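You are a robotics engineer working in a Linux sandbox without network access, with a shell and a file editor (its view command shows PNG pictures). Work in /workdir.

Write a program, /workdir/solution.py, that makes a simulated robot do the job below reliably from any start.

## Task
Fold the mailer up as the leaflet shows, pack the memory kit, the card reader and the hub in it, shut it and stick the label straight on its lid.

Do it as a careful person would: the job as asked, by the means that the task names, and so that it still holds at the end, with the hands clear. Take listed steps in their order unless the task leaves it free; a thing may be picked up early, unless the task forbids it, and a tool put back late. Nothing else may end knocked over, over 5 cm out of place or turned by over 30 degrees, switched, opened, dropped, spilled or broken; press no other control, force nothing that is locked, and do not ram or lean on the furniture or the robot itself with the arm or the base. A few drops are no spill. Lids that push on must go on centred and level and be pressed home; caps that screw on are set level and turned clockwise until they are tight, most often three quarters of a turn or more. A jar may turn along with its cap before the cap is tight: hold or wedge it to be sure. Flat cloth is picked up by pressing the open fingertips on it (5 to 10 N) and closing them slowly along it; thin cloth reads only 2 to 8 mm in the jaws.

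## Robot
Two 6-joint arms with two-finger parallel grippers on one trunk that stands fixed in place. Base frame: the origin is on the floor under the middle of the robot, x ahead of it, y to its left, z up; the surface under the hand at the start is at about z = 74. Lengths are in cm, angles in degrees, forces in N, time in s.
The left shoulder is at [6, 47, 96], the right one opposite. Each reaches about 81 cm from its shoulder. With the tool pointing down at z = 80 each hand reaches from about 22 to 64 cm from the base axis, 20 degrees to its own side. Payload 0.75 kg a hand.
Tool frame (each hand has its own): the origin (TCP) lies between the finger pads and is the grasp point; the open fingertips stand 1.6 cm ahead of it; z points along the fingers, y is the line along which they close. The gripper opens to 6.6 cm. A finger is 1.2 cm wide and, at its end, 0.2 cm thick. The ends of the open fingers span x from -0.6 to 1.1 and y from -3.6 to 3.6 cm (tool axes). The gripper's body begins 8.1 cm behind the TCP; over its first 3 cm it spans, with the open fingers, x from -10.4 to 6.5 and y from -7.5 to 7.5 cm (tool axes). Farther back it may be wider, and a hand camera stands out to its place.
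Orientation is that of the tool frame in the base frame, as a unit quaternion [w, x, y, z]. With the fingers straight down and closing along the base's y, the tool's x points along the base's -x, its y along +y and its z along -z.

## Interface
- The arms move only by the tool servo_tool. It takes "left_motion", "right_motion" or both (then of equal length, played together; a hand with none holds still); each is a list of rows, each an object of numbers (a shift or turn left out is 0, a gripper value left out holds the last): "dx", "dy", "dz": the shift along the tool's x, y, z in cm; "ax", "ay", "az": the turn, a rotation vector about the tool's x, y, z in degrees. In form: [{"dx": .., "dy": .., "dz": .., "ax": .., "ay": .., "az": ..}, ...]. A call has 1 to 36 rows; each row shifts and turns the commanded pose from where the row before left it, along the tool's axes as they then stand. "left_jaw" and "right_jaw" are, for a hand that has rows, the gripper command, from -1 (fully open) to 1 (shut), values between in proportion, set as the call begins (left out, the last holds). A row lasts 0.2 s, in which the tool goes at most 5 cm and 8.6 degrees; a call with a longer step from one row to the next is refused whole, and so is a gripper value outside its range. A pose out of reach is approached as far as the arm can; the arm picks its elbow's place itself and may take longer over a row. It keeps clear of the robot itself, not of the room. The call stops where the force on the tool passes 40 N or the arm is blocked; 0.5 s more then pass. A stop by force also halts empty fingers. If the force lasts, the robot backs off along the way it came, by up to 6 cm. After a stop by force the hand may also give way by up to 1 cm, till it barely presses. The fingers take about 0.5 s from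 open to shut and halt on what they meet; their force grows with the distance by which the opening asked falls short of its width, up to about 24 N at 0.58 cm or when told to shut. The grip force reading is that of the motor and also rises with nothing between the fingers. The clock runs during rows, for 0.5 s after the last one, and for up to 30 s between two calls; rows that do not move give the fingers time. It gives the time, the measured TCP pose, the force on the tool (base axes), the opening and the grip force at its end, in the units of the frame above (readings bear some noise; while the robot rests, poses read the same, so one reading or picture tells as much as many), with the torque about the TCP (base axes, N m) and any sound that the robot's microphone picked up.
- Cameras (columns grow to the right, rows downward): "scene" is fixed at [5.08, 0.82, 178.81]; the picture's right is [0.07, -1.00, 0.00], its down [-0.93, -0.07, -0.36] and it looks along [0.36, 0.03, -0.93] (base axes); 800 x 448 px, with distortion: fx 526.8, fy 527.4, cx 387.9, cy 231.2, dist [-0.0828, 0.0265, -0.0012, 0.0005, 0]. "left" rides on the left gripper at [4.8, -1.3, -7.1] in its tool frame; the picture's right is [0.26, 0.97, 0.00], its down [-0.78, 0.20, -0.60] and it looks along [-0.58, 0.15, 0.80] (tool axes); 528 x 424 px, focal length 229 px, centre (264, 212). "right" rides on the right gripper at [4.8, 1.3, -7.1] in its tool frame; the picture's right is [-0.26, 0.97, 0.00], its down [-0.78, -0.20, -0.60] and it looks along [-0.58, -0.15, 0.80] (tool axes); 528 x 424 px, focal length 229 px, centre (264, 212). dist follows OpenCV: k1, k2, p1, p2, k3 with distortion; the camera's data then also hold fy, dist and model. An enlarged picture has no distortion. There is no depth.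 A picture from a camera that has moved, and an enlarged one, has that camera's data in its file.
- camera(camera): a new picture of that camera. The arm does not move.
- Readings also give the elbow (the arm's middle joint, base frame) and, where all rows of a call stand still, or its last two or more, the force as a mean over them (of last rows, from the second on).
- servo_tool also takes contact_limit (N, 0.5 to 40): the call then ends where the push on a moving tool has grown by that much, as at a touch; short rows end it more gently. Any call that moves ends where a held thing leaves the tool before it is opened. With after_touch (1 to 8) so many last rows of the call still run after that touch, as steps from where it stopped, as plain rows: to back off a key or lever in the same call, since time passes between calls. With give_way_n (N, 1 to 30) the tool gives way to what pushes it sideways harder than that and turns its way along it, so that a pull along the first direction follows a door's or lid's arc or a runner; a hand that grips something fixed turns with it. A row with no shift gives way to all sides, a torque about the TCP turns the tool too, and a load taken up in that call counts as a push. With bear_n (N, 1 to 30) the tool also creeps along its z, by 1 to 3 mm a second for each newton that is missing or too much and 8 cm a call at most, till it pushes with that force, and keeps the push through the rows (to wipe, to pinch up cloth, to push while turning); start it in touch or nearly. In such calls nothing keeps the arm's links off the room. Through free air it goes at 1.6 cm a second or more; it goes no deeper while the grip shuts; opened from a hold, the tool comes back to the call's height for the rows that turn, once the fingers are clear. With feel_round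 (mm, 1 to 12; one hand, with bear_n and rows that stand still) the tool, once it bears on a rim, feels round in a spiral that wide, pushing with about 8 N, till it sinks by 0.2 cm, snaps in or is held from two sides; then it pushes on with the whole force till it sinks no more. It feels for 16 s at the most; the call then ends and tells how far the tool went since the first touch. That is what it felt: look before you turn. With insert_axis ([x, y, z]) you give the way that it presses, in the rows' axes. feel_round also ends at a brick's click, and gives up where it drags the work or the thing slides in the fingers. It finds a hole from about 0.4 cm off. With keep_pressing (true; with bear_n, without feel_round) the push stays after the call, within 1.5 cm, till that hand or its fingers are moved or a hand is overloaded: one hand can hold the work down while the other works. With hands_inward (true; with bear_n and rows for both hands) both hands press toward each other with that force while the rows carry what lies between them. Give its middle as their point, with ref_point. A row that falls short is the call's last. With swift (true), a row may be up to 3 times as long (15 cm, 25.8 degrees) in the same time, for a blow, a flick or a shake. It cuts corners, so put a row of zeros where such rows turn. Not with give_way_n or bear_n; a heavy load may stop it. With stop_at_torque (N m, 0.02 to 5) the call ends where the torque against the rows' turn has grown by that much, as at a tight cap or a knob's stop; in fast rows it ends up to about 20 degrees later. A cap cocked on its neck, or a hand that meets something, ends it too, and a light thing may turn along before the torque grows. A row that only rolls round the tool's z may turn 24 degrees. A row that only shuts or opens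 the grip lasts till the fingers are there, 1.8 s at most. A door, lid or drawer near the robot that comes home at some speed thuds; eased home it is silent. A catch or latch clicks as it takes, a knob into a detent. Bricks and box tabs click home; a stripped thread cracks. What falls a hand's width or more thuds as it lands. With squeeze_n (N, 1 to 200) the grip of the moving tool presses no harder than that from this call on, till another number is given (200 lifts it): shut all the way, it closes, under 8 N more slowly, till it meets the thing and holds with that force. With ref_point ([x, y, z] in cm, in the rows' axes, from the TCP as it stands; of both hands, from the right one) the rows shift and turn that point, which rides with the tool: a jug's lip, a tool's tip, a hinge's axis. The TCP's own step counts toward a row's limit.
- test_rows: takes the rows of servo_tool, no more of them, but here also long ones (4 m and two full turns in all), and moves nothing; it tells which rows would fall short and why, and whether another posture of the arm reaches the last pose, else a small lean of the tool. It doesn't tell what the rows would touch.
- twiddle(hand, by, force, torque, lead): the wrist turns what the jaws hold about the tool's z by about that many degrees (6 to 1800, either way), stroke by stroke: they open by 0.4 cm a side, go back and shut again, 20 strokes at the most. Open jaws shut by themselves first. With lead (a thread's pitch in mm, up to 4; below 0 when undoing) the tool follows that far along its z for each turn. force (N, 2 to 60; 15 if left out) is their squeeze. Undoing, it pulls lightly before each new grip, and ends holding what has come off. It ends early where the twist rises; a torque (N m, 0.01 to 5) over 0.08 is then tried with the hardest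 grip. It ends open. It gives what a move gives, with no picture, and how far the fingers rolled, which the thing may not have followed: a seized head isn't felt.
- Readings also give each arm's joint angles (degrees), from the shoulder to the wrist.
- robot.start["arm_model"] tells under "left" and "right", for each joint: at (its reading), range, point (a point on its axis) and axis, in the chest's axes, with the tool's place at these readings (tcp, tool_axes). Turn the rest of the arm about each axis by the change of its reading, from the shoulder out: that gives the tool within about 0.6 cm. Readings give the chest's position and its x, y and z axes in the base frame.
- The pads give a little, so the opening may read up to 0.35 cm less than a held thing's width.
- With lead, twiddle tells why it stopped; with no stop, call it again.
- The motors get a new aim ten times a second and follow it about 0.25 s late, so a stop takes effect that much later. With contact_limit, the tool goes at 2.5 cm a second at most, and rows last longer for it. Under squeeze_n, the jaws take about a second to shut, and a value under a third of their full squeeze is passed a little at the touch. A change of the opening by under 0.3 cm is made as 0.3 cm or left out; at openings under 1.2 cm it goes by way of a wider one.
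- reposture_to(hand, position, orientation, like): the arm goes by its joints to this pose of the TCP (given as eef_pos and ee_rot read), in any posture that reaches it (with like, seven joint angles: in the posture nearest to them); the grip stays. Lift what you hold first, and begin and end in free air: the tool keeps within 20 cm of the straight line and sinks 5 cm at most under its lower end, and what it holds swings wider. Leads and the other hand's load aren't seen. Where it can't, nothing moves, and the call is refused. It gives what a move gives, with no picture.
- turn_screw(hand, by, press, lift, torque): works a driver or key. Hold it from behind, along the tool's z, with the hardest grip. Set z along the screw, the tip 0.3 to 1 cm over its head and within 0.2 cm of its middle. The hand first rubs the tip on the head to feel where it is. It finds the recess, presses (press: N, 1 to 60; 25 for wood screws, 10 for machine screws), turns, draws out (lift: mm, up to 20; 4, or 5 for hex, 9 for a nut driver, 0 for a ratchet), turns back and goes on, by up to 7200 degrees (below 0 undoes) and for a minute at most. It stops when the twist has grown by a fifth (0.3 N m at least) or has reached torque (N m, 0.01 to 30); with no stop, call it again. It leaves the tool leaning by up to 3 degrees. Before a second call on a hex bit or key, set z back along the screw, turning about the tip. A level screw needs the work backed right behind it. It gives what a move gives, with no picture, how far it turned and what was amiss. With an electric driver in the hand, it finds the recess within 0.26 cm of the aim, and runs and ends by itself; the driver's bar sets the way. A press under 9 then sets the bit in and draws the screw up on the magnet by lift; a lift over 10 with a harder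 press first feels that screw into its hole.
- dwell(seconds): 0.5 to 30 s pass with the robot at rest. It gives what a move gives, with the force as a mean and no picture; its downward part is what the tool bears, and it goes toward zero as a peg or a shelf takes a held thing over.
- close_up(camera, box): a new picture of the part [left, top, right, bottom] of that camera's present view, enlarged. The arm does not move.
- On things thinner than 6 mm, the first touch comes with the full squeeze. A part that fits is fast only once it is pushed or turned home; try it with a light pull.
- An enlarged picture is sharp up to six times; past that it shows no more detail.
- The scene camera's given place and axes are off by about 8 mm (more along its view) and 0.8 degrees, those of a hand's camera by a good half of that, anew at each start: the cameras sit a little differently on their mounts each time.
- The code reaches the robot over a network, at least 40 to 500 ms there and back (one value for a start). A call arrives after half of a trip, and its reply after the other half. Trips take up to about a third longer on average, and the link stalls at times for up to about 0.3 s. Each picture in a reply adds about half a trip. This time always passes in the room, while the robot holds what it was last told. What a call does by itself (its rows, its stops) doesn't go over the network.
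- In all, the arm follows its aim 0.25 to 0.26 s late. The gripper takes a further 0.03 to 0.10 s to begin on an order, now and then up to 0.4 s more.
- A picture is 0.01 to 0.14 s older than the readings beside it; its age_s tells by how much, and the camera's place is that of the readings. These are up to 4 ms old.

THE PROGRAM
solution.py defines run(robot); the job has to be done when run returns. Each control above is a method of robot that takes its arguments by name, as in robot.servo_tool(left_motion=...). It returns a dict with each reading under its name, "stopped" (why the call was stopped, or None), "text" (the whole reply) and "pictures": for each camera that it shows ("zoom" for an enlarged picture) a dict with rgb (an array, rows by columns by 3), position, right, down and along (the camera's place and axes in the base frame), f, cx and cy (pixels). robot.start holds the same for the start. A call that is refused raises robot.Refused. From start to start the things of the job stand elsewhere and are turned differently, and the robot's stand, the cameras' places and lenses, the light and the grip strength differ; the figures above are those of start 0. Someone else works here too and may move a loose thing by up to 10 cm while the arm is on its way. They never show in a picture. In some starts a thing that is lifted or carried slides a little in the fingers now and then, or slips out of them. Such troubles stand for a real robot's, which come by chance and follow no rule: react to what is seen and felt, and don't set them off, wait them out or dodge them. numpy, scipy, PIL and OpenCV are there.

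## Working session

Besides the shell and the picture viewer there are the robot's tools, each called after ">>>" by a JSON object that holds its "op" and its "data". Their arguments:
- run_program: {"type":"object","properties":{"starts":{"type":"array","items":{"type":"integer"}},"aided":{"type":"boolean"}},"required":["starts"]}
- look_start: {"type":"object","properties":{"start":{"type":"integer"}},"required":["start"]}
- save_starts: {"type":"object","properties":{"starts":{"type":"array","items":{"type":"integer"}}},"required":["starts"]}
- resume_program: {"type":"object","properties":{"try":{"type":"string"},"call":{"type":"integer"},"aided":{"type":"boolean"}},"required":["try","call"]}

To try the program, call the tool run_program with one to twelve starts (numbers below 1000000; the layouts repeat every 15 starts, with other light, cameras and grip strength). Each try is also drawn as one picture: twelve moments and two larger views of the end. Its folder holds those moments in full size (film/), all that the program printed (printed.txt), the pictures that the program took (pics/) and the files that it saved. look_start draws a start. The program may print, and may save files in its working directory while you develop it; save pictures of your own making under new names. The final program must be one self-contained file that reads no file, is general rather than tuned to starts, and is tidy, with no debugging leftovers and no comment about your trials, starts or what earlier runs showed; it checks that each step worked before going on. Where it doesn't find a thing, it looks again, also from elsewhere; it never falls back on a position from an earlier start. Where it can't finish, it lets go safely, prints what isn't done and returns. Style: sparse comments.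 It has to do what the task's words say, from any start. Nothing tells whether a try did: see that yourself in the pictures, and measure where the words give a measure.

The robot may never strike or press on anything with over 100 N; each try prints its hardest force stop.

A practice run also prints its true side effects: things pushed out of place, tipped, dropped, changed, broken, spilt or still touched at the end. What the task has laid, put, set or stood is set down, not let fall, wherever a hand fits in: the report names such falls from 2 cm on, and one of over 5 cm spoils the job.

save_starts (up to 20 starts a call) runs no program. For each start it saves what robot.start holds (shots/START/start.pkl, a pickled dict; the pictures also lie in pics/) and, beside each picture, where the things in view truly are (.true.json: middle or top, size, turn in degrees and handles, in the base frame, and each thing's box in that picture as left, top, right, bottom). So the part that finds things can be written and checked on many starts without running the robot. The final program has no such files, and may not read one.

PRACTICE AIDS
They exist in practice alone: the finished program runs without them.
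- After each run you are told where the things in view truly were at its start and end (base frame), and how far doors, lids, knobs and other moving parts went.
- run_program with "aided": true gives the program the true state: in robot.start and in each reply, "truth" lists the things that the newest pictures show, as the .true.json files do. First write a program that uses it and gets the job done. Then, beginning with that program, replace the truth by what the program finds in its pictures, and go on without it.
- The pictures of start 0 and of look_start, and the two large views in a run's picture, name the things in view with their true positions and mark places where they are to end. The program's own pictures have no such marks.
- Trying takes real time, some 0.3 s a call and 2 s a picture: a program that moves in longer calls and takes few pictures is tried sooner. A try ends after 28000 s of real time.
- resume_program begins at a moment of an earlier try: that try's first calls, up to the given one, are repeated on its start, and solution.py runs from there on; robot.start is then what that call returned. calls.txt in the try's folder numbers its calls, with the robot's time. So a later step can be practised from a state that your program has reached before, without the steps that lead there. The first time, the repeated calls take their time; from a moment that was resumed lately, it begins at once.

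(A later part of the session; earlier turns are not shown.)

```bash
cd /workdir/dev && cat fold.py place.py
```

```text
OPEN=6.6
def outward(h,lean=0,tv=0,roll=0): return ori(90-SIDE[h]*(90+roll),SIDE[h]*lean,tv)
def across(h,lean=0,tv=0): return ori(-90,SIDE[h]*lean,tv)
def letter(h): return h[0].upper()
def viewpoint(h,kind='side'):
    u,v,z,R={'side':(17,-2,15,outward(h,20)),'front':(11,-6,14,across(h,12)),'end':(19,-6,12,across(h,8)),'rear':(16,12,13,outward(h,20))}[kind]
    return np.array([SIDE[h]*u,v,z],float),R
LABEL_SPOT=np.array([1,0,6.65]); LABEL_GRIP=np.array([1.6,-3.1,0]); LABEL_TOOL=Rz(-10)@across('right',70)
class Folder(Bot):
    """The folding moves; h is the hand that works and o the one that holds the mailer down."""
    def park(s):
        for h in list(s.held): s.release(h)
        s.tip(left=0,right=0); s.mv(free=True,jaw=dict(left=OPEN,right=OPEN),**{h:viewpoint(h) for h in HANDS})
    def take_views(s,kinds):
        free=[h for h in HANDS if h not in s.held]; views=[]; s.tip(**dict.fromkeys(free,0))
        for kind in kinds:
            s.mv(free=True,jaw=dict.fromkeys(free,OPEN),**{h:viewpoint(h,kind) for h in free}); views+=[s.hand_view(h) for h in free]
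        if len(kinds)>1: s.park()
        return views
    def pinch(s,h):
        s.grip(**{h:0}); return s.arm[h].width>.05
    def hold(s,h,p,R,width,force):
        if s.held.get(h)!=p:
            for k in list(s.held): s.release(k)
            s.tip(**{h:0}); s.mv(free=True,jaw={h:width},**{h:[((SIDE[h]*9,-1,14),R),(np.add(p,[0,0,8]),R)]}); s.land(**{h:(p,R)}); s.held[h]=p
        s.press(**{h:(0,0,-force)})
    def hold_floor(s,h): s.hold(h,(SIDE[h]*3,-1,.3),across(h),4,17)
    def unhold(s,h):
        s.held.pop(h,None); s.press(**{h:(0,0,0)}); p,R=s.at(h); s.mv(free=True,**{h:(p+[0,0,3],R)})
    def release(s,h):
        s.unhold(h); p,R=s.at(h); s.mv(free=True,**{h:[((p[0]+SIDE[h]*2,min(p[1],0),11),R),viewpoint(h)]})
    def bear_down(s,h,arc,angle,goal):
        force=14; seen=[]
        for _ in range(24):
            a=angle(*s.at(h,True)); seen.append(a)
            if a>goal or len(seen)>6 and a<seen[-4]+.5: return
            force=np.clip(force+np.clip(30-np.linalg.norm(s.r[h+'_force']),-3,3),10,28); p,R,F=arc(a+5)
            if s.mv(rows=4,force={h:np.array(F)*force/np.linalg.norm(F)},**{h:(p,R)}): force-=8
    def front_wall(s,h,o,push=12):
        sd=SIDE[h]; a0=max(s.st['front'],0); gap=min(6.4*cs(a0)[1],2); u=sd*4.5
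        s.hold(o,(-sd*1,5.8,.3),outward(o,38),OPEN,17); H=s.at(o); s.tip(**{h:sd*3.3})
        def arc(a):
            c,n=cs(a); F=np.interp(a,[0,25,60],[push,push*.85,0])*np.interp(a0,[2,8],[1,.6]); N=np.interp(a,[a0,a0+8],[0,4.5])
            edge=on_panel(dict(front=min(a,90)),'front',u,np.interp(a,[25,60],[-11.4,-11.6]),0)-[0,0,np.interp(a,[50,90],[gap+.05,1.2])]
            face=on_panel(dict(front=a),'front',u,np.interp(a,[90,130],[-10.6,-11]),0)
            return edge if a<=90 else face,outward(h,np.interp(a,[30,90],[0,22]),np.interp(a,[0,30],[-7,-2])),(0,F*c+N*n*np.interp(a,[132,145],[1,.6]),-F*n+N*c)
        def holder(a): return (*H,(0,-np.interp(a,[30,60,130],[arc(a0)[2][1]*.7,3,1]),-17))
        p,R,F=arc(a0); s.mv(free=True,jaw={h:OPEN},**{h:((sd*8,-11,10),outward(h,10))})
        s.feel(h,p+[0,-1.6,0],R); s.mv(step=.3,**{h:(p+[0,-.6,0],R)}); s.mv(step=.3,force={h:F,o:holder(0)[2]},**{h:(p,R),o:(None,None)})
        first=a0<4; s.path(steps(a0,28 if first else 135,3),**{h:arc,o:holder})
        if not first:
            s.bear_down(h,arc,lambda p,R:180-np.degrees(np.arcsin(np.clip((p[2]-.3)/5.6,0,1))),160)
            s.path(steps(168,110,6),**{h:lambda a:(*arc(a)[:2],(0,0,0))})
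        p,R=s.at(h); s.mv(free=True,force={h:(0,0,0),o:(0,0,-17)},**{h:[(p+[0,-1.5,2],R),(p+[sd*2,-1.5,5],outward(h,20))],o:(None,None)})
        s.observe('side',front=7 if first else 85)
    def back_wall(s,h,o):
        s.hold(o,(SIDE[h]*2,-2,.4),outward(o,25,-8),0,16)
        if s.st['lid']+s.st['back']<8:
            s.prise_lid(h,o); s.observe('rear',lid=20,back=2)
        elif s.raise_lid(h,o):
            s.haul_back(h,o); s.park(); s.observe('side','front',back=88,lid=-30,earBL=-22,earBR=-22)
        else: s.observe('rear',lid=45,back=4)
    def lid_tool(s,h,a,lean=0,tv=0): return Rz(-SIDE[h]*np.degrees(np.arctan(.35*max(cs(a)[0],0))))@outward(h,lean,tv)
    def prise_lid(s,h,o,push=10):
        sd=SIDE[h]; s.tip(**{h:-sd*3.3}); s.mv(free=True,jaw={h:OPEN},**{h:((sd*12,18,11),s.lid_tool(h,0,10))})
        def arc(a):
            c,n=cs(a); N=np.interp(a,[0,14],[0,2.5]); back=min(a/2,14)
            return on_panel(dict(back=back,lid=a-back),'lid',sd*10.2,20.6)-[0,0,.2],s.lid_tool(h,a,0,np.interp(a,[0,30],[8,2])),(-sd*.33*push,-push*c-N*n,-push*n+N*c)
        p,R,F=arc(0); s.feel(h,p+[sd*.5,1.5,0],R); s.mv(step=.3,**{h:(p+[sd*.2,.6,0],R)})
        s.mv(step=.3,force={h:F,o:(sd*2,push*.65,-17)},**{h:(p,R),o:(None,None)}); s.path(steps(0,48,3),**{h:arc})
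        s.mv(free=True,step=1.5,force={h:(0,0,0),o:(0,0,-16)},**{h:(s.at(h)[0]+[sd*1,3.5,.5],None),o:(None,None)})
        s.mv(free=True,**{h:(s.at(h)[0]+[sd*4,-1,4],outward(h,20))})
    def raise_lid(s,h,o):
        sd=SIDE[h]; s.tip(**{h:-sd*3.3}); a0=s.st['lid']+s.st['back']; gap=min(9*cs(a0)[1],1.8)
        def arc(a):
            c,n=cs(a); back=s.st['back']+np.interp(a,[a0,a0+20],[0,8]); N=np.interp(a,[a0,a0+15],[0,3]); F=np.interp(a,[0,50],[4,0])
            p=on_panel(dict(back=back,lid=a-back),'lid',sd*np.interp(a,[60,90],[10.4,8.3]),20.8,0)-[0,0,np.interp(a,[45,65,90],[gap,2,4.3])]
            return p,s.lid_tool(h,a,np.interp(a,[25,85],[0,25]),np.interp(a,[0,30],[8,0])),(-sd*.33*(F+N*n),-F*c-N*n,-F*n+N*c)
        p,R,F=arc(a0); s.mv(free=True,jaw={h:OPEN},**{h:(p+[sd*3,1.3,8],s.lid_tool(h,a0,15))})
        s.land(**{h:(p+[sd*.4,1.3,0],R)}); s.mv(step=.4,force={h:F,o:(0,2,-16)},**{h:(p,R),o:(None,None)})
        s.path(steps(a0,90,3),**{h:arc}); p,R=s.at(h); s.tip(**{h:0})
        for w in(5,3.5,2,0): s.mv(jaw={h:w},**{h:(p+[0,-w/2-.15,0],R)})
        if s.pinch(h): return True
        s.grip(**{h:3}); s.mv(free=True,force={h:(0,0,0)},**{h:(p+[sd*9,0,6],R)})
    def haul_back(s,h,o):
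        sd=SIDE[h]
        def at(a,lid): return on_panel(dict(back=a,lid=lid-a),'lid',sd*8.3,16.6),outward(h,25,90-lid)
        def arc(a):
            c,n=cs(a); k=np.interp(a,[120,132],[0,1])
            return *at(a,np.interp(a,[10,55,105,120,135,150],[90,90,64,62,85,105])),(1-k)*np.interp(a,[8,20],[0,5])*np.array([0,-n,c])+k*np.array([0,0,-10])
        s.path(steps(8,122,4),**{h:arc})
        s.held.pop(o); s.press(**{o:(0,0,0)}); p,R=s.at(o); s.mv(free=True,**{o:[(p+[-sd*1,0,2],R),(p+[-sd*18,0,8],R)]})
        s.path(steps(122,140,3),**{h:arc})
        s.bear_down(h,arc,lambda p,R:180-np.degrees(np.arcsin(np.clip((p[2]-.15-4.73*np.hypot(R[0,1],R[1,1]))/6.46,0,1))),160)
        s.mv(step=1,force={h:(0,0,-12)},**{h:[at(166,lid) for lid in(100,90,80)]})
        s.path(steps(166,95,5),**{h:lambda a:(*at(a,np.interp(a,[95,130,166],[58,62,80])),(0,0,np.interp(a,[130,166],[0,-12])))})
        s.grip(**{h:4}); p,R=s.at(h); s.mv(free=True,**{h:(p+R@[5,0,-8],R)})
    def fold_ear(s,h,o,wall,top=172):
        sd=SIDE[h]; name='ear'+letter(wall)+letter(h); vs=1 if wall=='back' else -1; e0=s.st[name]; s.hold_floor(o); s.tip(**{h:0})
        def arc(e,off=0,load=1):
            R,t=panel_frames({**s.st,name:e})[name]
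            return R@[sd*12.7,vs*7.9,-.2-off]+t,Rz(-sd*vs*np.interp(e,[60,172],[0,24]))@outward(h,45),R[:,2]*load*np.interp(e,[e0,e0+20],[0,2.5])
        p,R,_=arc(e0,1.6)
        s.mv(free=True,jaw={h:0},**{h:[((sd*18,p[1]*.5,11),R),(p+[sd*5.5,0,5.5],R),(p+[sd*2,0,2],R),(p,R)]})
        s.mv(step=.5,**{h:arc(e0)[:2]}); s.path(steps(e0,top,5),**{h:arc})
        s.path(steps(top,80,8),**{h:lambda e:arc(e,.3,0)}); s.mv(free=True,**{h:(s.at(h)[0]+[sd*5,0,6],None)})
        s.observe('side',**{name:88})
    def tuck_ears(s,h):
        sd=SIDE[h]; R=outward(h,45); s.tip(**{h:0}); s.mv(free=True,jaw={h:4},**{h:[((sd*15,0,9),R),((sd*12,0,2.7),R)]})
        s.mv(step=.6,force={h:(-sd*3,0,0)},**{h:((sd*7.2,0,2.7),R)}); s.mv(step=.6,force={h:(0,0,0)},**{h:((sd*11,0,2.7),R)})
        s.mv(free=True,**{h:((sd*15,0,9),R)})
    def side_wall(s,h,o):
        n=letter(h); s.hold_floor(o)
        if s.st['outer'+n]>22: s.roll_side(h,o)
        elif s.st['inner'+n]>6:
            s.raise_side(h,o); s.observe('end',**{'outer'+n:34,'top'+n:-3,'inner'+n:s.st['inner'+n]+4})
        else:
            if h=='right': s.tuck_ears(h)
            s.prise_side(h,o); s.observe('end',**{'inner'+n:13})
    def prise_side(s,h,o,push=8):
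        sd=SIDE[h]; n='inner'+letter(h); s.tip(**{h:-sd*3.3}); s.mv(free=True,jaw={h:OPEN},**{h:((sd*22,0,10),across(h))})
        def arc(a):
            c,k=cs(a); N=np.interp(a,[0,12],[0,3.3]); F=np.interp(a,[0,35,60],[push,push,push*.6])
            return on_panel({n:a},n,sd*22.3,0)-[0,0,np.interp(a,[0,60],[.2,.4])],across(h,np.interp(a,[0,14],[7,0])),(-sd*(F*c+N*k),0,-F*k+N*c)
        p,R,F=arc(0); s.feel(h,p+[sd*1.4,0,0],R); s.mv(step=.3,**{h:(p+[sd*.4,0,0],R)}); s.mv(step=.3,force={h:F,o:(sd*5,0,-17)},**{h:(p,R),o:(None,None)})
        a=45; s.path(steps(0,a,3),**{h:arc})
        while a<64 and s.at(h,True)[0][2]<4.3: s.path(steps(a,a+3,1.5),**{h:arc}); a+=3
        s.mv(free=True,step=1.5,force={h:(0,0,0),o:(0,0,-17)},**{h:(s.at(h)[0]+[sd*3,0,1.5],across(h,10)),o:(None,None)})
    def raise_side(s,h,o):
        sd=SIDE[h]; n=letter(h); s.tip(**{h:-sd*3.3}); c0=s.st['inner'+n]; c1=10+c0/.56; gap=min(6.2*cs(c0)[1]-.1,1.8)
        def arc(a):
            g={'outer'+n:max(a,0),'top'+n:np.interp(a,[-10,14,40],[0,10,6]),'inner'+n:np.interp(a,[-10,14,40],[c0,c1,c1-5])}; t=sum(g.values())
            edge=on_panel(g,'inner'+n,sd*22.7,0,0)-[0,0,gap]; face=on_panel(g,'inner'+n,sd*(22.7-gap),0,0)
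            return edge if t<90 else face,across(h,np.interp(t,[60,100],[8,15])),np.interp(a,[-10,10,30,70],[0,1,.7,.5])*np.array([-sd*4,0,1.5])
        p,R,_=arc(-10); s.mv(free=True,jaw={h:OPEN},**{h:(p+[sd*1.3,0,8],R)}); s.land(**{h:(p+[sd*1.3,0,0],R)}); s.mv(step=.5,**{h:(p,R)})
        s.path(steps(-10,70,2.5),**{h:arc})
        s.path(steps(70,35,6),**{h:lambda a:(arc(a)[0]+[sd*(70-a)/12,0,0],arc(a)[1],(0,0,0))}); s.mv(free=True,**{h:(s.at(h)[0]+[sd*2,0,5],None)})
    def brace(s,o):
        """Draws the two ears on this hand's side together, which stands the front and back walls upright."""
        sd=SIDE[o]; R=Rz(-sd*8)@outward(o,60); s.tip(**{o:0}); p=np.array([sd*5.8,.4,5.9])
        s.mv(free=True,jaw={o:OPEN},**{o:[((sd*4,-1,9),None),((sd*8,0,12),None),(p+[0,0,5],R)]}); s.land(**{o:(p,R)}); s.press(**{o:(0,0,-12)})
        for w in steps(6.6,.4,1.3): s.mv(jaw={o:w},force={o:(0,0,-15)},**{o:((*p[:2],np.interp(w,[.4,6.6],[5,5.9])),R)})
        s.mv(rows=3,jaw={o:1.6},force={o:(0,0,-12)},**{o:((*p[:2],5.3),R)})
    def steady(s,o):
        sd=SIDE[o]; R=outward(o,55); s.tip(**{o:0}); p=np.array([sd*8.2,0,6.6])
        s.mv(free=True,jaw={o:5},**{o:[((sd*4,-1,9),None),((sd*8,0,11),None),(p+[0,0,4],R)]}); s.land(**{o:(p,R)}); s.press(**{o:(0,0,-13)})
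    def roll_side(s,h,o):
        sd=SIDE[h]; n=letter(h); a0=s.st['outer'+n]; c0=s.st['inner'+n]; c1=10+c0/.56; t0=a0+c0; t1=96+c0+(c1-c0)*.35; t2=104+c1; t3=178+c1
        def shape(t):
            a=np.interp(t,[t0,t1],[a0,91]); b=np.interp(t,[t0,t1,t2,t3],[0,5,13,87]); lean=np.interp(t,[185,t3,240,270],[35,20,0,4])
            d=np.interp(t,[t1,t2,t3,240],[1.7,1.9,2.8,4.6]); F,c=panel_frames({'outer'+n:a,'top'+n:b,'inner'+n:t-a-b})['inner'+n]
            p=F@[sd*(16.5+d),0,0]+c; edge=F@[sd*22.7,0,0]+c
            if t<80: p[2]=max(p[2],edge[2]-3.3); p[0]=edge[0]-sd*(edge[2]-p[2])*.2
            if t>240: p[2]=shape(240)[0][2]
            N=np.interp(t,[t0,t1,t2,t2+15,225,245],[0,3,22/d,19/d,19/d,0]); T=np.interp(t,[t1,t2],[0,.25])*N
            return p,across(h,lean,np.interp(t,[150,205],[0,-10])),F@[sd*T,0,N]*[np.interp(t,[180,195],[1,0]),1,1],(9.48-sd*p[0])/cs(lean)[0]
        s.unhold(o); s.steady(o) if s.st['outer'+letter(o)]>80 else s.brace(o)
        p,R,_,_=shape(t0); s.tip(**{h:sd*1.8}); s.mv(free=True,jaw={h:3.6},**{h:[(p+[sd*2.5,0,6],R),(p+[sd*2,0,0],R)]}); s.mv(step=.5,**{h:(p,R)})
        s.path(steps(t0,t2+12,3),**{h:shape}); T=np.r_[t2+12,steps(t2+12,218,13),229,240,250,260,270]
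        for b0,b1 in zip(T,T[1:]):
            w=shape(b1)[3]; s.tip(**{h:sd*w/2}); s.path(steps(b0,b1,3),jaw={h:w},**{h:shape})
        s.grip(**{h:0}); s.tip(**{h:0}); p=s.at(h)[0]; s.clicks=0
        for lift,push in((.4,10),(.4,14),(.6,16)):
            s.mv(force={h:(0,0,0)},**{h:(p+[0,0,lift],across(h,8+10*lift,-10))})
            s.mv(force={h:(0,0,-push)},**{h:(p+[0,0,-.4],across(h,0,-10))})
            if s.clicks>1: break
        s.mv(force={h:(0,0,0)},**{h:(s.at(h,True)[0],None)}); s.grip(**{h:3.6}); s.mv(free=True,**{h:(s.at(h)[0]+[0,1.2,7],None)})
        s.press(**{o:(0,0,0)}); s.mv(free=True,**{o:[(s.at(o)[0]+[0,0,z],None) for z in(1,2,3,7)]}); s.park()
        s.observe('side','front',front=89,back=89,**{'outer'+n:90,'top'+n:85,'inner'+n:95,'earF'+n:90,'earB'+n:90})
    def seat(s,h,force=18,u=8.4,v=0,width=5):
        sd=SIDE[h]; R=outward(h,55); s.tip(**{h:0}); p=np.array([sd*u,v,7.05])
        s.mv(free=True,jaw={h:width},**{h:(p+[0,0,4],R)}); s.land(**{h:(p,R)}); s.press(**{h:(0,0,-force)})
    def lock_side(s,h,o):
        s.seat(h,u=8.2); s.unhold(h); s.park(); s.observe('side',**{'top'+letter(h):94,'inner'+letter(h):86})
    def fold_wing(s,h,o):
        sd=SIDE[h]; n='wing'+letter(h); L0=s.st['lid']; s.tip(**{h:0})
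        def arc(w,off=0,load=1):
            R,t=panel_frames({**s.st,n:max(w,0),'lid':np.interp(w,[-10,14,50,90,130,175,190],[L0,-10,-14,-30,-52,-68,-76])})[n]; W=[50,90,130,175]
            return R@[sd*13,17.2,-.2-off]+t,Rz(-sd*np.interp(w,W,[0,5,15,20]))@outward(h,np.interp(w,W,[55,50,42,32])),R[:,2]*load*np.interp(w,[-10,14,40],[0,4.5,4])
        p,R,_=arc(-10,2.2); s.mv(free=True,jaw={h:0},**{h:[((sd*20,0,14),R),(p+[sd*6,0,1],R),(p,R)]})
        s.hold(o,(sd*2.5,-.5,.3),outward(o,18,-6),1.5,20); s.mv(step=.5,**{h:arc(-10)[:2]}); s.path(steps(-10,175,4),**{h:arc})
        s.path(steps(175,80,8),**{h:lambda w:arc(w,.5,0)}); s.mv(free=True,**{h:(s.at(h)[0]+[sd*7,-2,2],None)})
        s.unhold(o); s.mv(free=True,**{o:(s.at(o)[0]+[0,-2,7],None)}); s.park(); s.observe('side','front',lid=-38,**{n:94})
    def fold_flap(s,h,o):
        sd=SIDE[h]; L0=s.st['lid']+s.st['back']-90
        def at(L,tilt): return on_panel(dict(back=90,lid=L),'flap',-sd*1,22.6,.35),outward(h,np.interp(tilt,[20,50],[12,5]),-tilt)
        def arc(k,load=1): return *at(L0+k*(-62-L0),20+k*39),np.array([0,3,-3*k])*load
        s.seat(o,15); p,R=at(L0,20); s.tip(**{h:sd*3.3})
        s.mv(free=True,jaw={h:OPEN},**{h:[((sd*12,0,20),R),(p-R[:,2]*7+[0,-.5,0],R)]}); s.mv(step=1,**{h:(p+[0,-.5,0],R)})
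        for w in(5.2,3.8,2.4,1.2,0): s.tip(**{h:sd*w/2}); s.mv(jaw={h:w},force={h:(0,3,0)},**{h:(p,R)})
        s.grip(**{h:0}); s.path(steps(0,1,.06),**{h:arc}); s.path(steps(1,.25,.1),**{h:lambda k:arc(k,0)})
        s.grip(**{h:3.3}); p,R=s.at(h); s.mv(free=True,**{h:(p-R[:,2]*9,R)}); s.unhold(o); s.park(); s.observe('side',lid=-39,flap=67)
    def shut(s,h,o):
        """One finger brings the lid over while the other bends the flap in; the holder leaves before the lid reaches it."""
        sd=SIDE[h]; L0=s.st['lid']+s.st['back']-90; f0=min(s.st['flap'],72); s.tip(**{h:-sd*3.3}); bias=np.zeros(3)
        def arc(t):
            L=np.interp(t,[L0,38,50,70,110],[L0,38,44,49,89]); f=np.interp(t,[L0,0,50,70,79,110],[f0,f0+6,f0+6,112,110,90]); g=dict(back=90,lid=L,flap=f)
            c,n=cs(f); d=np.sqrt(6.6**2-(5*n)**2)-5*c; d=np.interp(t,[38,50],[-1.2,d]) if t<=79 else np.interp(t,[79,90,110],[d,5.9,4.6])
            A=on_panel(g,'lid' if d>0 else 'flap',0,22.25-d+.1*np.sign(d),0); front=max(on_panel(g,'flap',0,27.1,0)[2],7.5)
            tilt=np.degrees(np.arcsin(np.clip((front-A[2])/6.6,-1,1))); tilt=np.interp(t,[L0,0,30,46,50],[-15,0,8,8,tilt]) if t<=79 else np.interp(t,[79,110],[tilt,3])
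            return A+bias,outward(h,np.interp(t,[20,45],[18,10]),tilt),(0,np.interp(t,[L0,0,38,50,70,110],[0,-2,0,0,2,0]),np.interp(t,[L0,0,38,79,110],[0,-1,-2,-3,-8]))
        s.seat(o,19,8.4,-2,4.2); p,R,_=arc(L0); H=s.at(o); holder={o:lambda t:(*H,(sd*1,-.7*arc(t)[2][1],-19))}
        s.mv(free=True,jaw={h:OPEN},**{h:[((sd*12,0,20),R),(p-R[:,2]*8+[0,1,0],R)]}); s.mv(step=1,**{h:(p+[0,1,0],R)}); s.mv(step=.5,**{h:(p,R)})
        T=[L0,0,22,38,44,50,57,64,70,76,82,110]
        for t0,t1 in zip(T,T[1:]):
            if t0==82: s.press(**{o:(0,0,0)}); s.mv(free=True,**{o:(H[0]+[-sd*6,0,1],None)}); holder={}
            if s.path(steps(t0,t1,4 if t1<=38 else 1.5),**{h:arc},**holder): break
            bias[:]=np.clip(bias-.6*(s.lag(h)+bias),-1,1)
        s.press(left=(0,0,0),right=(0,0,0)); s.mv(free=True,**{k:(s.at(k)[0]+[SIDE[k]*2,0,7],None) for k in HANDS}); s.park(); s.observe('side','front',lid=91,flap=88)
    def item_path(s,h,o,spot=(0,0,.7),R=None):
        """The way in over the side wall, ahead of the lid's wing, and down to just above the spot."""
        R=outward(h) if R is None else R; u,v,z=spot
        return s.mv(step=1.5,**{h:[((SIDE[h]*18,-4,9),R),((u,v-3.5,9),R),((u,v,9),R),((u,v,z+1),R)]})
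    def lay_label(s,h,o,p=LABEL_SPOT+LABEL_GRIP,R=LABEL_TOOL):
        """Rolls the label down from its free end, pins it with the other hand, draws the fingers out and rubs it on."""
        s.tip(left=0,right=0); Q=outward(o,25); c=LABEL_SPOT
        s.mv(step=.5,**{h:(p+[-.4,0,2.6],R)}); s.mv(step=.2,**{h:[(p+[-.3,0,1.6],R),(p+[0,0,.6],R)]})
        s.mv(free=True,jaw={o:3},**{o:(c+[-2,1.5,5],Q)}); s.land(**{o:(c+[-2,1.5,0],Q)}); s.press(**{o:(0,0,-8)})
        s.carrying=False; p=p+[0,0,1.1]; s.mv(rows=5,jaw={h:1.3},**{h:(p,R)}); s.mv(step=.4,**{h:(p-R[:,2]*6,R)})
        s.mv(free=True,**{h:[(p+[8,0,5],R),((18,-2,16),across(h,30))]})
        for u,w in((0,2),(0,6.4),(2.2,6.4),(2.2,2),(-2.2,6.4),(-2.2,2)):
            s.mv(step=1,force={o:(0,0,0)},**{o:(s.at(o)[0]+[0,0,1.5],None)}); s.mv(rows=3,jaw={o:w},**{o:(c+[u,0,1.5],Q)})
            s.mv(step=.4,force={o:(0,0,-8)},**{o:(c+[u,0,0],Q)}); s.press(**{o:(0,0,-8)})
        s.unhold(o); s.park()
PLATFORM=(dict(x=-1,y=0,yaw=0),(20,200),9.3)
PLACES=np.array([(x,y) for x in np.arange(31,42.1) for y in np.arange(-16,20.1)]); TURNS=np.arange(-102,-77,4.)
MOVE_COST=.5
def box_distance(P,box):
    pose,half,top=box; d=np.abs((P[...,:2]-[pose['x'],pose['y']])@Rz(pose['yaw'])[:2,:2])-half
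    a,b,c=d[...,0],d[...,1],P[...,2]-top
    return (np.sqrt(np.maximum(a,0)**2+np.maximum(b,0)**2+np.maximum(c,0)**2)+np.minimum(np.maximum(np.maximum(a,b),c),0)).min(-1)
def placed(P,xy,yaw): return P@Rz(yaw).T+np.c_[xy,np.zeros(len(xy))][:,None]
def card_points(st):
    T=panel_frames(st); frames=[T[n] for n in PANELS]
    return np.array([frames[int(i)][0]@[u,v,.15]+frames[int(i)][1] for i,u,v in MAILER.edges[::2,:3]])
def penalty(margin,yaw): return np.maximum(2.5-margin,0)**2/2+(np.maximum(np.abs(yaw+90)-4,0)/12)**4+np.abs(yaw+90)/200
class Rehearsal(Folder):
    """Goes through a step without the robot, to learn how much room and reach it takes."""
    clicks=2
    def __init__(s,st,step,hands):
        s.st=dict(st); s.hands=hands; s.G=np.eye(3); s.held={}; s.now={h:viewpoint(h) for h in HANDS}; s.poses={h:[(*s.now[h],OPEN)] for h in HANDS}
        s.arm={h:SimpleNamespace(tip=np.array([.32,0,1.6]),force=np.zeros(3),width=OPEN) for h in HANDS}; s.card=card_points(st)
        for _ in range(3):
            step.rehearsed(s,*hands)
            if step.move!=step.rehearsed or step.done(s): break
        P=np.vstack([hand_parts(h,w)@R.T+p for h in HANDS for p,R,w in s.poses[h][::2]]); P=P[(P[:,2]<12.5)&(np.hypot(P[:,0]/1.4,P[:,1])>8)]
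        s.swept=P[np.unique(np.round(P/.8),axis=0,return_index=True)[1]]
    def at(s,h,real=False): return s.now[h][0]+s.now[h][1]@s.arm[h].tip,s.now[h][1]
    def play(s,paths,forces,jaw=None,free=False,**kw):
        for h,v in paths.items():
            a=s.arm[h]; a.width=(jaw or {}).get(h,a.width); s.poses[h]+=[(p-R@a.tip,R,a.width) for p,R in v]; s.now[h]=s.poses[h][-1][:2]
    def feel(s,h,p,R): s.land(**{h:(np.r_[p[:2],0],R)})
    def pinch(s,h): return True
    def bear_down(s,h,arc,angle,goal): s.path([goal],**{h:arc})
    def observe(s,*kinds,**expected):
        s.take_views(kinds); s.st.update(expected)
    def hand_view(s,h): return None
    def margin(s,job,xy,yaw):
        """The least clearance or spare reach, in cm, with the mailer at each of the places xy."""
        out=[job.card_margin(s.card,xy,yaw)+.8]
        if len(s.swept):
            P=placed(s.swept,xy,yaw); out+=[box_distance(P,PLATFORM)+.7]+[box_distance(P,b) for b in job.obstacles()]
        for h,poses in s.poses.items():
            tcp=placed(np.array([q[0] for q in poses[::2]]),xy,yaw)+[0,0,TABLE]; along=np.array([q[1][:,2] for q in poses[::2]])@Rz(yaw).T
            out.append(job.arm[h].model.spare(tcp,along).min(-1)+.5)
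        return np.min(out,0)
```

```bash
cd /workdir/dev && cat job.py steps.py ex.py
```

```text
BASE=dict(x=0,y=0,yaw=0)
LABEL_HEIGHT=7.5
BY={'left':HANDS,'right':HANDS[::-1]}
def shown(fit,share=.5): return fit['hits']>30 and fit['share']>share
def nearest_turn(yaw,to): return to+(yaw-to+90)%180-90
class Job(Folder):
    tray=label=None
    def clear_view(s):
        s.tip(left=0,right=0); s.frame(dict(x=34,y=4,yaw=-90))
        s.mv(free=True,jaw=dict(left=OPEN,right=OPEN),**{h:((SIDE[h]*30,-3,27),outward(h,15,0,45)) for h in HANDS}); s.frame()
    def find_blank(s):
        for _ in range(3):
            s.clear_view(); scene=s.scene_view(sd=(.8,.8)); st=MAILER.search([scene],dict(x=37,y=3,yaw=-90),22,60)
            st,fit=MAILER.fit([scene],st,dict(x=5,y=5,yaw=10),(10,6,4,3))
            if shown(fit,.3): return st
        raise Stuck('the mailer is not to be seen')
    def calibrate(s):
        """Both hands look at the flat blank from all round; that gives its place and the errors of their joints and cameras."""
        st=s.find_blank(); centre=np.array([st['x'],st['y'],TABLE])+Rz(st['yaw'])@[0,7,0]; before=s.scene_view(centre,48,(.8,.8))
        s.frame(dict(x=35,y=st['y']*.6,yaw=-90)); views={h:[] for h in HANDS}; fingers={}
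        for u,v,z,lean,tv,roll in((16,-2,20,5,0,0),(15,-4,14,10,-15,60),(14,-2,11,30,-15,95),(13,4,10.5,30,0,10),(15,9,13,25,10,-45),(17,9,16,5,-5,-70),(17,2,10.5,-5,0,-15),(16,-2,14,20,-10,35)):
            s.mv(free=True,**{h:((SIDE[h]*u,v,z),outward(h,lean,tv,roll)) for h in HANDS})
            for h in HANDS: views[h].append(s.hand_view(h))
        after=s.scene_view(centre,48,(.8,.8))
        for v in(before,after): _,fit=MAILER.fit([v],st,{},(12,8,5,3))
        if not shown(fit,.2) or np.abs(before.project(centre)-after.project(centre)).max()>4: return False
        for h,a in s.arm.items():
            grey=np.percentile([v.im[...,1] for v in views[h]],75,axis=0).astype(np.float32)
            a.fix[6:12],fingers[h]=fit_mount(views[h][0],grey,a.eye,a.width)
        x=np.r_[st['x'],st['y'],st['yaw'],s.arm['left'].fix,s.arm['right'].fix]; x0=np.r_[x[:3],np.zeros(30)]
        sd=np.r_[3,3,3,np.tile(np.r_[.7,.7,.7,3,3,3,MOUNT_SD,.3,.3,.3],2)]
        def residual(x):
            out=[(x-x0)/sd]+[2*fingers[h](x[9+15*k:15+15*k]) for k,h in enumerate(HANDS)]; G=Rz(x[2])
            for k,v,p,px,n,noise in edges:
                c,R,_=s.arm[HANDS[k]].camera(v.q,x[3+15*k:18+15*k]); out.append(((v.pixel((p@G.T+[x[0],x[1],TABLE]-c)@R)-px)*n).sum(1)/noise/2)
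            return np.concatenate(out)
        for wide in(True,False,False):
            edges=[]
            for k,h in enumerate(HANDS):
                for v in views[h]:
                    v.pos0,v.R0,v.pivot=s.arm[h].camera(v.q); v.fix[:]=0; v.sd=np.repeat((4,2) if wide else (1,.5),3)
                    _,fit=MAILER.fit([v],st,{},(40,30,24,16,10,6,4,3) if wide else (16,10,6,4,3))
                    if shown(fit,.35) and fit['rms']<1.3: edges.append((k,v,*fit['found'][0][1:]))
            x=least_squares(residual,x,loss='soft_l1',x_scale=sd,max_nfev=15).x; st=dict(zip(('x','y','yaw'),x))
            for k,h in enumerate(HANDS): s.arm[h].fix=x[3+15*k:18+15*k].copy()
        if min(sum(e[0]==k for e in edges) for k in(0,1))<5: return False
        for a in s.arm.values(): a.chain=a.corrected(a.fix)
        MAILER.fit([before],st,{},(30,20,12,8,5,3)); s.scene_fix=before.fix; s.st.update(st); s.frame()
        return True
    def overlook(s,h,spots):
        s.tip(**{h:0}); s.frame(BASE); views=[]
        for x,y in spots:
            s.mv(free=True,jaw={h:OPEN},**{h:((x,y,26),ori(180,12))}); views.append(s.hand_view(h,(.5,.2)))
        s.frame(); return views
    def locate(s,slab,views,z,xs,ys):
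        pose,score=slab.locate(views,z,xs,ys)
        pose,fit=slab.fit(views,pose,dict(x=1,y=1,yaw=5),(10,6,4,3))
        return pose if score>.3 else None
    def find_item(s,name):
        for spots in([(32,38),(46,44)],[(32,56),(32,22),(44,26)],[(34,6),(50,56)]):
            pose=s.locate(ITEMS[name],s.overlook('left',spots),TABLE+.3,(20,70),(-10,68))
            if pose: return pose
        raise Stuck(f'the {name} is not to be seen')
    def find_label(s):
        for spot in((30,-32),(38,-40),(36,-22)):
            views=s.overlook('right',[spot]); views.append(s.scene_view(sd=(.3,.2)))
            pose=s.locate(LABEL,views,TABLE+LABEL_HEIGHT,(24,58),(-52,-14))
            if pose: return {**pose,'yaw':nearest_turn(pose['yaw'],-90)}
        raise Stuck('the label is not to be seen')
    def survey(s):
        views=s.overlook('left',[(32,38),(46,44)]); s.items={n:s.locate(slab,views,TABLE+.4,(22,68),(10,68)) for n,slab in ITEMS.items()}
        s.items={n:pose or s.find_item(n) for n,pose in s.items.items()}; s.label=s.find_label()
        x,y=np.median([(p['x'],p['y']) for p in s.items.values()],axis=0)
        s.tray=TRAY.fit(views,dict(x=x,y=y,z=TABLE,yaw=s.items['card reader']['yaw']),dict(x=1,y=1,yaw=3),(16,10,6,4))[0]
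        s.park()
    def obstacles(s):
        x,y=Rz(s.label['yaw'])[:2,1]*4.2
        return [(s.tray,TRAY.half,2),({**s.label,'x':s.label['x']+x,'y':s.label['y']+y},(6,5.9),LABEL_HEIGHT)]
    def card_margin(s,card,xy,yaw): return np.min([box_distance(placed(card,xy,yaw),b) for b in s.obstacles()],0)
    def observe(s,*kinds,**expected):
        views=s.take_views(kinds); views.append(s.scene_view(s.c+s.G@[0,5,3],44))
        s.st=s.estimate(views,expected); s.frame()
    def estimate(s,views,expected): return match_folds(views,s.st,expected)
    def drag(s,route):
        """Slides the flat blank under two fingertips."""
        half=Rz((route[-1]['yaw']-s.st['yaw'])/2); spot={h:half@[SIDE[h]*11.5,0,.3] for h in HANDS}; s.tip(left=0,right=0)
        def touch(st,z=0): return {h:(Rz(st['yaw'])@spot[h]+[st['x'],st['y'],z],Rz(-90)@outward(h,30,4)) for h in HANDS}
        s.frame(BASE); s.mv(free=True,jaw=dict(left=0,right=0),**touch(s.st,8)); s.land(**touch(s.st)); s.press(left=(0,0,-7),right=(0,0,-7))
        for goal in route:
            d={h:touch(goal)[h][0]-s.at(h)[0] for h in HANDS}
            s.mv(step=.8,force={h:3*d[h]/max(np.linalg.norm(d[h]),1)+[0,0,-7] for h in HANDS},**touch(goal))
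        s.press(left=(0,0,0),right=(0,0,0)); s.mv(step=1.5,**touch(route[-1],3))
    def carry(s,route):
        """Slides the mailer by its front wall."""
        h,o=BY['left' if s.st['y']+route[-1]['y']>0 else 'right']; R=outward(h,15); p=on_panel(s.st,'front',SIDE[h]*3.5,-10.3); s.tip(**{h:0})
        s.mv(free=True,jaw={h:4.5},**{h:(p+[0,-1,9],R)}); s.land(**{h:(p,R)})
        if s.pinch(h):
            for goal in route: s.frame(goal); s.mv(step=1,**{h:(p,R),o:viewpoint(o)})
        s.grip(**{h:3.5}); s.mv(free=True,**{h:(p+[0,0,8],R)})
    def route(s,goal):
        """The straight way to the goal, or one with a corner where that keeps the mailer off the tray and the feeder."""
        card=card_points(s.st); a,b=(np.array([p['x'],p['y']]) for p in(s.st,goal)); vias=np.vstack([(a+b)/2,PLACES]); yaws=[s.st['yaw'],(s.st['yaw']+goal['yaw'])/2,goal['yaw']]
        clear=np.min([s.card_margin(card,p+(vias-p)*t,yaw+(yaws[1]-yaw)*t) for p,yaw in((a,yaws[0]),(b,yaws[2])) for t in(.33,.67,1)],0)
        x,y=vias[np.argmax(np.minimum(clear,.5)-.05*(np.linalg.norm(vias-a,axis=1)+np.linalg.norm(vias-b,axis=1)))]
        return [dict(x=x,y=y,yaw=yaws[1]),goal]
    def plan(s):
        """For each step and place of the mailer, what it costs to do that step there and the later ones after it."""
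        st=s.st; later=np.zeros((len(TURNS),len(PLACES))); s.ways={}; s.costs={}
        for step in s.todo: s.ways[step.name]=[Rehearsal(st,step,hands) for hands in step.hands]; st=s.ways[step.name][0].st
        for step in reversed(s.todo):
            cost=later+[penalty(np.max([w.margin(s,PLACES,yaw) for w in s.ways[step.name]],0),yaw) for yaw in TURNS]
            s.costs[step.name]=cost,later; later=np.minimum(cost,cost.min()+MOVE_COST)
    def position(s,step):
        """Moves the mailer if the step needs that, and tells which hand is to work and which to hold."""
        cost,later=s.costs[step.name]
        for attempt in range(4):
            xy=np.array([[s.st['x'],s.st['y']]]); yaw=s.st['yaw']; far=np.linalg.norm(PLACES-xy,axis=1); turn=np.abs(TURNS-yaw)
            margin,hands=max((w.margin(s,xy,yaw)[0],w.hands) for w in s.ways[step.name])
            if attempt==3 or penalty(margin,yaw)+later[turn.argmin(),far.argmin()]<cost.min()+MOVE_COST: return hands
            i,j=np.unravel_index(np.argmin(cost+.005*far),cost.shape); goal=dict(x=PLACES[j,0],y=PLACES[j,1],yaw=TURNS[i])
            s.park(); (s.carry if s.st['front']>50 else s.drag)(s.route(goal)); s.st.update(goal); s.frame(); s.observe('side')
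    def sight_item(s,name,h):
        """Brings the open hand over the item, looking at it on the way down; returns the hand's orientation."""
        slab=ITEMS[name]; R=ori(0)
        for _ in range(4):
            pose={**s.items[name],'yaw':nearest_turn(s.items[name]['yaw'],150)}
            for back,height in((6,14),(2,5.5)):
                s.frame(pose); s.mv(free=True,jaw={h:OPEN},**{h:((back,0,height),R)}); view=s.hand_view(h,(.1,.05))
                pose,fit=slab.fit([view],pose,dict(x=1.5,y=1.5,yaw=6,z=.15),(20,12,8,5,3))
                if not shown(fit,.45): break
            else:
                s.items[name]=pose; s.frame(pose); return R
            s.items[name]=s.find_item(name)
        raise Stuck(f'the {name} does not stay in sight')
    def pick(s,name,h):
        s.tip(**{h:0}); R=s.sight_item(name,h); p=np.array([0,0,s.items[name]['z']-TABLE+.4]); width=2*ITEMS[name].half[1]
        s.mv(step=1,free=True,**{h:(p+[0,0,2],R)}); s.mv(step=.4,**{h:(p,R)})
        if s.lag(h)[2]<.6: s.mv(rows=8,jaw={h:0},kw=dict(squeeze_n=10),**{h:(p,R)})
        s.carrying=-.7<s.arm[h].width-width<.3
        if not s.carrying: s.grip(**{h:OPEN})
        s.mv(step=1,**{h:(p+[0,0,4],R)}); return s.holds(name,h)
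    def holds(s,name,h):
        s.carrying=s.carrying and s.arm[h].width>2*ITEMS[name].half[1]-1; return s.carrying
    def in_hand(s,name,h):
        """Where the middle of the held item's foot lies from the fingertips."""
        p,R=s.at(h,True); c=s.c+s.G@p; x=s.G@R[:,0]; pose=dict(x=c[0],y=c[1],z=c[2]-.4,yaw=np.degrees(np.arctan2(x[1],x[0])))
        pose,fit=ITEMS[name].fit([s.hand_view(h,(.1,.05))],pose,dict(x=1,y=1,z=.3,yaw=2,pitch=6),(20,12,8,5,3))
        return s.G.T@([pose[k] for k in'xyz']-c) if shown(fit,.3) else np.array([0,0,-.4])
    def set_down(s,h,p,R):
        s.mv(step=.4,**{h:(p+[0,0,.4],R)})
        for z in(0,-.3,-.6,-.9):
            s.mv(step=.15,force={h:(0,0,-2)},**{h:(p+[0,0,z],R)})
            if s.lag(h)[2]>.15: break
        p=s.at(h,True)[0]; s.mv(force={h:(0,0,0)},**{h:(p,R)}); s.carrying=False
        s.mv(rows=5,jaw={h:min(s.arm[h].width+1.2,OPEN)},kw=dict(squeeze_n=200),**{h:(p,R)}); s.mv(step=1,**{h:((*p[:2],9),R)})
    def pack(s,h,o,name,u):
        spot=np.array([u,.2,.3+1.6*len(s.packed)]); R=outward(h); s.park()
        if s.pick(name,h):
            s.frame(); s.mv(step=2,**{h:((SIDE[h]*22,-4,6),R)})
            if s.holds(name,h): s.item_path(h,o,spot-s.in_hand(name,h)+[0,0,1.5])
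            if s.holds(name,h): s.set_down(h,spot-s.in_hand(name,h),R); s.packed.append(name)
        s.frame(); s.mv(free=True,**{h:[((0,-3.5,10),R),((SIDE[h]*12,-4,14),R)]}); s.observe('side')
    def stick_label(s,h,o):
        s.label=s.find_label(); s.frame(s.label); s.tip(**{h:0}); R=LABEL_TOOL; p=LABEL_GRIP+[0,0,LABEL_HEIGHT]; back=R[:,2]*[1,1,0]
        s.mv(free=True,jaw={h:2.6},**{h:[((0,-3,20),across(h,20)),(p-back*3+[0,0,8],R),(p-back*4.5+[0,-1,0],R)]})
        s.mv(step=.5,**{h:(p,R)}); s.grip(**{h:1.3}); s.grip(**{h:0}); s.carrying=True
        s.mv(step=.4,**{h:[(p+[0,v,z],R) for v,z in((0,1),(.5,3),(1,5),(1,8))]})
        s.frame(); p=LABEL_SPOT+LABEL_GRIP; s.mv(free=True,step=2,**{h:(p+[0,0,5.5],R),o:((-2,0,17),outward(o,15))})
        c=s.c+s.G@(LABEL_SPOT+[0,0,4.8]); guess=dict(x=c[0],y=c[1],z=c[2],yaw=s.st['yaw'],pitch=-25)
        pose,fit=LABEL.fit([s.hand_view(o)],guess,dict(x=1,y=1,z=.5,yaw=6,pitch=8,roll=5),(30,20,12,8,5,3))
        s.lay_label(h,o,p,R); s.labelled=True
    def work(s):
        s.packed=[]; s.labelled=False; s.todo=list(STEPS)
        if not any(s.calibrate() for _ in range(3)): raise Stuck('the hands do not see the mailer well enough')
        s.survey(); s.plan(); s.observe('side')
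        s.carry_on()
    def carry_on(s):
        while s.todo:
            step=s.todo[0]
            for _ in range(step.tries):
                step.move(s,*s.position(step))
                if step.done(s): break
            else: raise Stuck(f'{step.name} did not work')
            s.todo.pop(0)
        s.park()
class Step:
    def __init__(s,name,move,hands,done,tries=4,rehearsed=None):
        s.name=name; s.move=move; s.hands=hands; s.done=done; s.tries=tries; s.rehearsed=rehearsed or move
def folded(**limits): return lambda job:all(job.st[k]>v for k,v in limits.items())
STEPS=[Step('raising the front wall',Folder.front_wall,[BY['left']],folded(front=60),7),
       Step('raising the back wall',Folder.back_wall,list(BY.values()),folded(back=60),7),
       *[Step(f'folding the {h} {wall} ear in',partial(Folder.fold_ear,wall=wall),[BY[h]],folded(**{'ear'+letter(wall)+letter(h):70})) for h in HANDS[::-1] for wall in('front','back')],
       *[Step(f'rolling the {h} side wall over',Folder.side_wall,[BY[h]],folded(**{'outer'+letter(h):80,'inner'+letter(h):70}),8) for h in HANDS],
       *[Step(f'locking the {h} side wall',Folder.lock_side,[BY[h]],folded(**{'outer'+letter(h):80})) for h in HANDS[::-1]],
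       *[Step(f'folding the {h} wing',Folder.fold_wing,[BY[h]],folded(**{'wing'+letter(h):75})) for h in HANDS[::-1]],
       Step('folding the flap',Folder.fold_flap,[BY['left']],folded(flap=50)),
       *[Step(f'packing the {name}',partial(Job.pack,name=name,u=u),[BY['left']],lambda job,name=name:name in job.packed,6,Folder.item_path) for name,u in zip(ITEMS,(0,-1,-.7))],
       Step('shutting the lid',Folder.shut,[BY['left']],folded(lid=84)),
       Step('sticking the label on',Job.stick_label,[BY['right']],lambda job:job.labelled,2,Folder.lay_label)]
import glob,sys,traceback
ORACLE=False; RESUME=None; UNTIL=None; WATCH=()
_lf=open('log.txt','w'); _df=open('data.pkl','wb')
def log(*a): print(*a,file=_lf); _lf.flush()
def dump(*a): pickle.dump(a,_df); _df.flush()
SHORT={'front wall':'front','back wall':'back','lid':'lid','tuck flap':'flap'}
for _s,_n in(('left','L'),('right','R')):
    SHORT.update({_s+' outer wall':'outer'+_n,_s+' wall top':'top'+_n,_s+' inner wall':'inner'+_n,_s+' front ear':'earF'+_n,_s+' back ear':'earB'+_n,_s+' lid wing':'wing'+_n})
def caller(skip=('play','mv','path','press','grip','land','f','hand_view','scene_view','fit','take_views','unhold')):
    f=sys._getframe(1)
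    while f.f_code.co_name in skip or f.f_code.co_name[0]=='<': f=f.f_back
    return f.f_code.co_name
class Proxy:
    def __init__(s,robot): s.robot=robot; s.start=robot.start; s.n=0; s.truth=[]; s.Refused=robot.Refused; s.ang=dict.fromkeys(HINGES,0.); s.seen=set(); s.things={}
    def __getattr__(s,name):
        def f(**k):
            r=getattr(s.robot,name)(**k); s.n+=1
            if r.get('pictures'):
                s.truth=r.get('truth') or []; new={SHORT[t['name'][7:]]:t['now'] for t in s.truth if 'now' in t and t['name'][7:] in SHORT}; s.ang.update(new); s.seen|=set(new)
                s.things.update({t['name']:t for t in s.truth if 'now' not in t}); s.seen|={t['name'] for t in s.truth}; s.infer()
            if name=='servo_tool':
                extra=[re.sub(r'\(the readings are from.*','',l) for l in r['text'].split('\n') if not re.match(r'(time|left_|right_|chest|left joints|right joints|truth|stops so far)',l)]
                if extra: log('  !!',s.n,caller(),' '.join(extra)[:170])
            return r
        return f
    def infer(s):
        m=[t for t in s.truth if t['name']=='mailer']; seen={SHORT[t['name'][7:]]:t['centre'] for t in s.truth if 'now' in t and t['name'][7:] in SHORT}
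        miss={PANELS[n][0] for n in seen}; miss|={PANELS[n][0] for n in miss}; miss=sorted(miss-set(seen)-s.seen-{'floor',None})
        if not m or not miss or m[0]['tilt']>1: return
        m=m[0]; G=Rz(m['yaw']); c=np.array([*m['centre'][:2],m['centre'][2]-.12]); x0=np.array([s.ang.get(k,0.) for k in miss])
        def res(x):
            T=panel_frames({**s.ang,**dict(zip(miss,x))})
            return np.concatenate([G@(T[n][0]@[*(np.min(PANELS[n][3],0)+np.max(PANELS[n][3],0))/2,.15]+T[n][1])+c-p for n,p in seen.items()]+[(x-x0)*.002])
        x=least_squares(res,x0).x; s.ang.update({k:float(v) for k,v,v0 in zip(miss,x,x0) if abs(v-v0)>2.5})
def fmt(d): return ' '.join('%s=%.*f'%(k,1 if k in('x','y','z','yaw') else 0,v) for k,v in d.items())
def brief(t): return t and (*t['centre'],t['yaw'],t['tilt'])
_fit=Shape.fit
def _slab_fit(s,views,st,*a):
    out=_fit(s,views,st,*a); name={id(v):k for k,v in{**ITEMS,'label':LABEL,'order tray':TRAY}.items()}[id(s)]
    log('   fit',caller(('_slab_fit',)),name,fmt(out[0]),'%d %.2f'%(out[1]['hits'],out[1]['share']),'true',brief(JOB.robot.things.get(name)))
    dump('slab',name,caller(('_slab_fit',)),[v.n for v in views],st,JOB.robot.things.get(name)); return out
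Slab.fit=_slab_fit
class Dev(Job):
    last={}
    def keep(s,v):
        v.n=s.robot.n; dump('view',v.n,caller(('keep','hand_view','scene_view')),{**v.pic,'rgb':cv2.imencode('.png',v.pic['rgb'])[1]},v.pos0,v.R0,v.pivot,v.fix.copy(),v.sd,getattr(v,'q',None)); return v
    def hand_view(s,*a,**k): return s.keep(Job.hand_view(s,*a,**k))
    def scene_view(s,*a,**k): return s.keep(Job.scene_view(s,*a,**k))
    def observe(s,*kinds,**expected): s.robot.seen=set(); s.why=caller(('observe',)); Job.observe(s,*kinds,**expected)
    def estimate(s,views,expected):
        P=s.robot; st=Job.estimate(s,views,expected); m=P.things.get('mailer')
        if not m: log(' ',s.why,fmt({k:v for k,v in st.items() if k in expected or k not in HINGES})); dump('obs',s.why,[v.n for v in views],dict(s.st),expected,None,None); return st
        for n in expected:
            if n not in P.seen and n[:3]!='top': Job.scene_view(s,s.c+s.G@on_panel({**P.ang,**({} if ORACLE else st)},n,*np.mean(PANELS[n][3],0)),11)
        if 'mailer' not in P.seen: Job.scene_view(s,s.c,14)
        m=P.things['mailer']; true={**P.ang,'x':m['centre'][0],'y':m['centre'][1],'yaw':m['yaw']}
        dump('obs',s.why,[v.n for v in views],dict(s.st),expected,true,set(P.seen))
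        log(' ',s.why,'t%d'%s.r['time'],brief(m),'d(%.1f %.1f %.1f)'%tuple(st[k]-true[k] for k in('x','y','yaw')),
            *['%s=%.0f%s%s'%(k,true[k],'' if k in P.seen else '?','(%.0f)'%st[k] if abs(st[k]-true[k])>3 else '') for k in HINGES if k in expected or abs(true[k]-s.last.get(k,0))>3 or k in P.seen and abs(st[k]-true[k])>8])
        s.last=true
        if ORACLE:
            st.update({k:true[k] if k in P.seen or k in('front','back','outerL','outerR') or k[:3]=='top' else {**s.st,**expected}[k] for k in HINGES})
            if max(abs(st['x']-true['x']),abs(st['y']-true['y']),abs(st['yaw']-true['yaw'])/4)>.6: st.update({k:true[k] for k in('x','y','yaw')})
        return st
    def calibrate(s):
        ok=Job.calibrate(s); log('calibrate',ok,fmt({k:s.st[k] for k in('x','y','yaw')}),brief(s.robot.things.get('mailer')),s.scene_fix); dump('cal',{h:a.fix for h,a in s.arm.items()}); return ok
    def feel(s,h,p,R):
        z=s.arm[h].fix[14]; Job.feel(s,h,p,R); log('   feel %s %.2f'%(h,z-s.arm[h].fix[14]))
    def route(s,goal): r=Job.route(s,goal); log('   move',fmt(r[0]),'>',fmt(goal)); return r
    def position(s,step):
        i=STEPS.index(step)
        if UNTIL is not None and i>=UNTIL: raise Stuck('until')
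        s.count=getattr(s,'count',0)+1
        if not s.held or True: s.save('%d'%s.count); log('== %d [%d] %s call %d t%d'%(s.count,i,step.name,s.robot.n,s.r['time']))
        return Job.position(s,step)
    def save(s,tag):
        d={k:v for k,v in s.__dict__.items() if k not in('robot','arm','r','ways','costs','todo')}
        arms={h:{k:(v.__dict__ if isinstance(v,Chain) else v) for k,v in a.__dict__.items()} for h,a in s.arm.items()}
        dump('state',tag,d,arms,{k:getattr(s.robot,k) for k in('n','ang','things')},{k:v for k,v in s.r.items() if k!='pictures'},len(STEPS)-len(s.todo))
    def peek(s,tag,h=None,size=30):
        s.robot.seen=set(); Job.hand_view(s,h) if h else Job.scene_view(s,s.c+s.G@[0,2,4],size); P=s.robot
        log('    .',tag,brief(P.things.get('mailer')),*['%s=%.0f'%(k,P.ang[k]) for k in HINGES if abs(P.ang[k]-s.last.get(k,0))>2],'|',*[h[0]+str(s.at(h,True)[0].round(1))+str(s.lag(h).round(1)) for h in HANDS]); s.last=dict(P.ang)
    def path(s,A,jaw=None,**fn):
        who=caller(('path',))
        if who not in WATCH: return Job.path(s,A,jaw,**fn)
        for part in np.array_split(A,max(1,len(A)//6)):
            stop=Job.path(s,part,jaw,**fn); s.peek('%s %.0f'%(who,part[-1]))
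            if stop: return stop
def records(path):
    f=open(path,'rb')
    while True:
        try: yield pickle.load(f)
        except EOFError: return
def begin(robot):
    global JOB
    robot=Proxy(robot)
    if not RESUME: JOB=Dev(robot); return JOB
    _,_,d,arms,p,r,i=[x for x in records(glob.glob('/workdir/runs/%s*/data.pkl'%RESUME[0])[0]) if x[:2]==('state',str(RESUME[1]))][0]
    JOB=j=Dev.__new__(Dev); j.__dict__=d; robot.__dict__.update(p); j.robot=robot; j.r=r; j.arm={}; j.todo=STEPS[i:]; j.count=d.get('count',1)-1
    for h,a in arms.items():
        j.arm[h]=A=Arm.__new__(Arm); A.__dict__=a
        for k in('model','chain'): c=Chain.__new__(Chain); c.__dict__=a[k]; a[k]=c
    return j
def run(robot):
    j=begin(robot)
    try:
        if RESUME: j.plan(); j.carry_on()
        else: j.work()
        log('DONE t%d'%j.r['time'])
    except Stuck as e: log('STUCK',e)
    except Exception: log('ERROR',traceback.format_exc())
```

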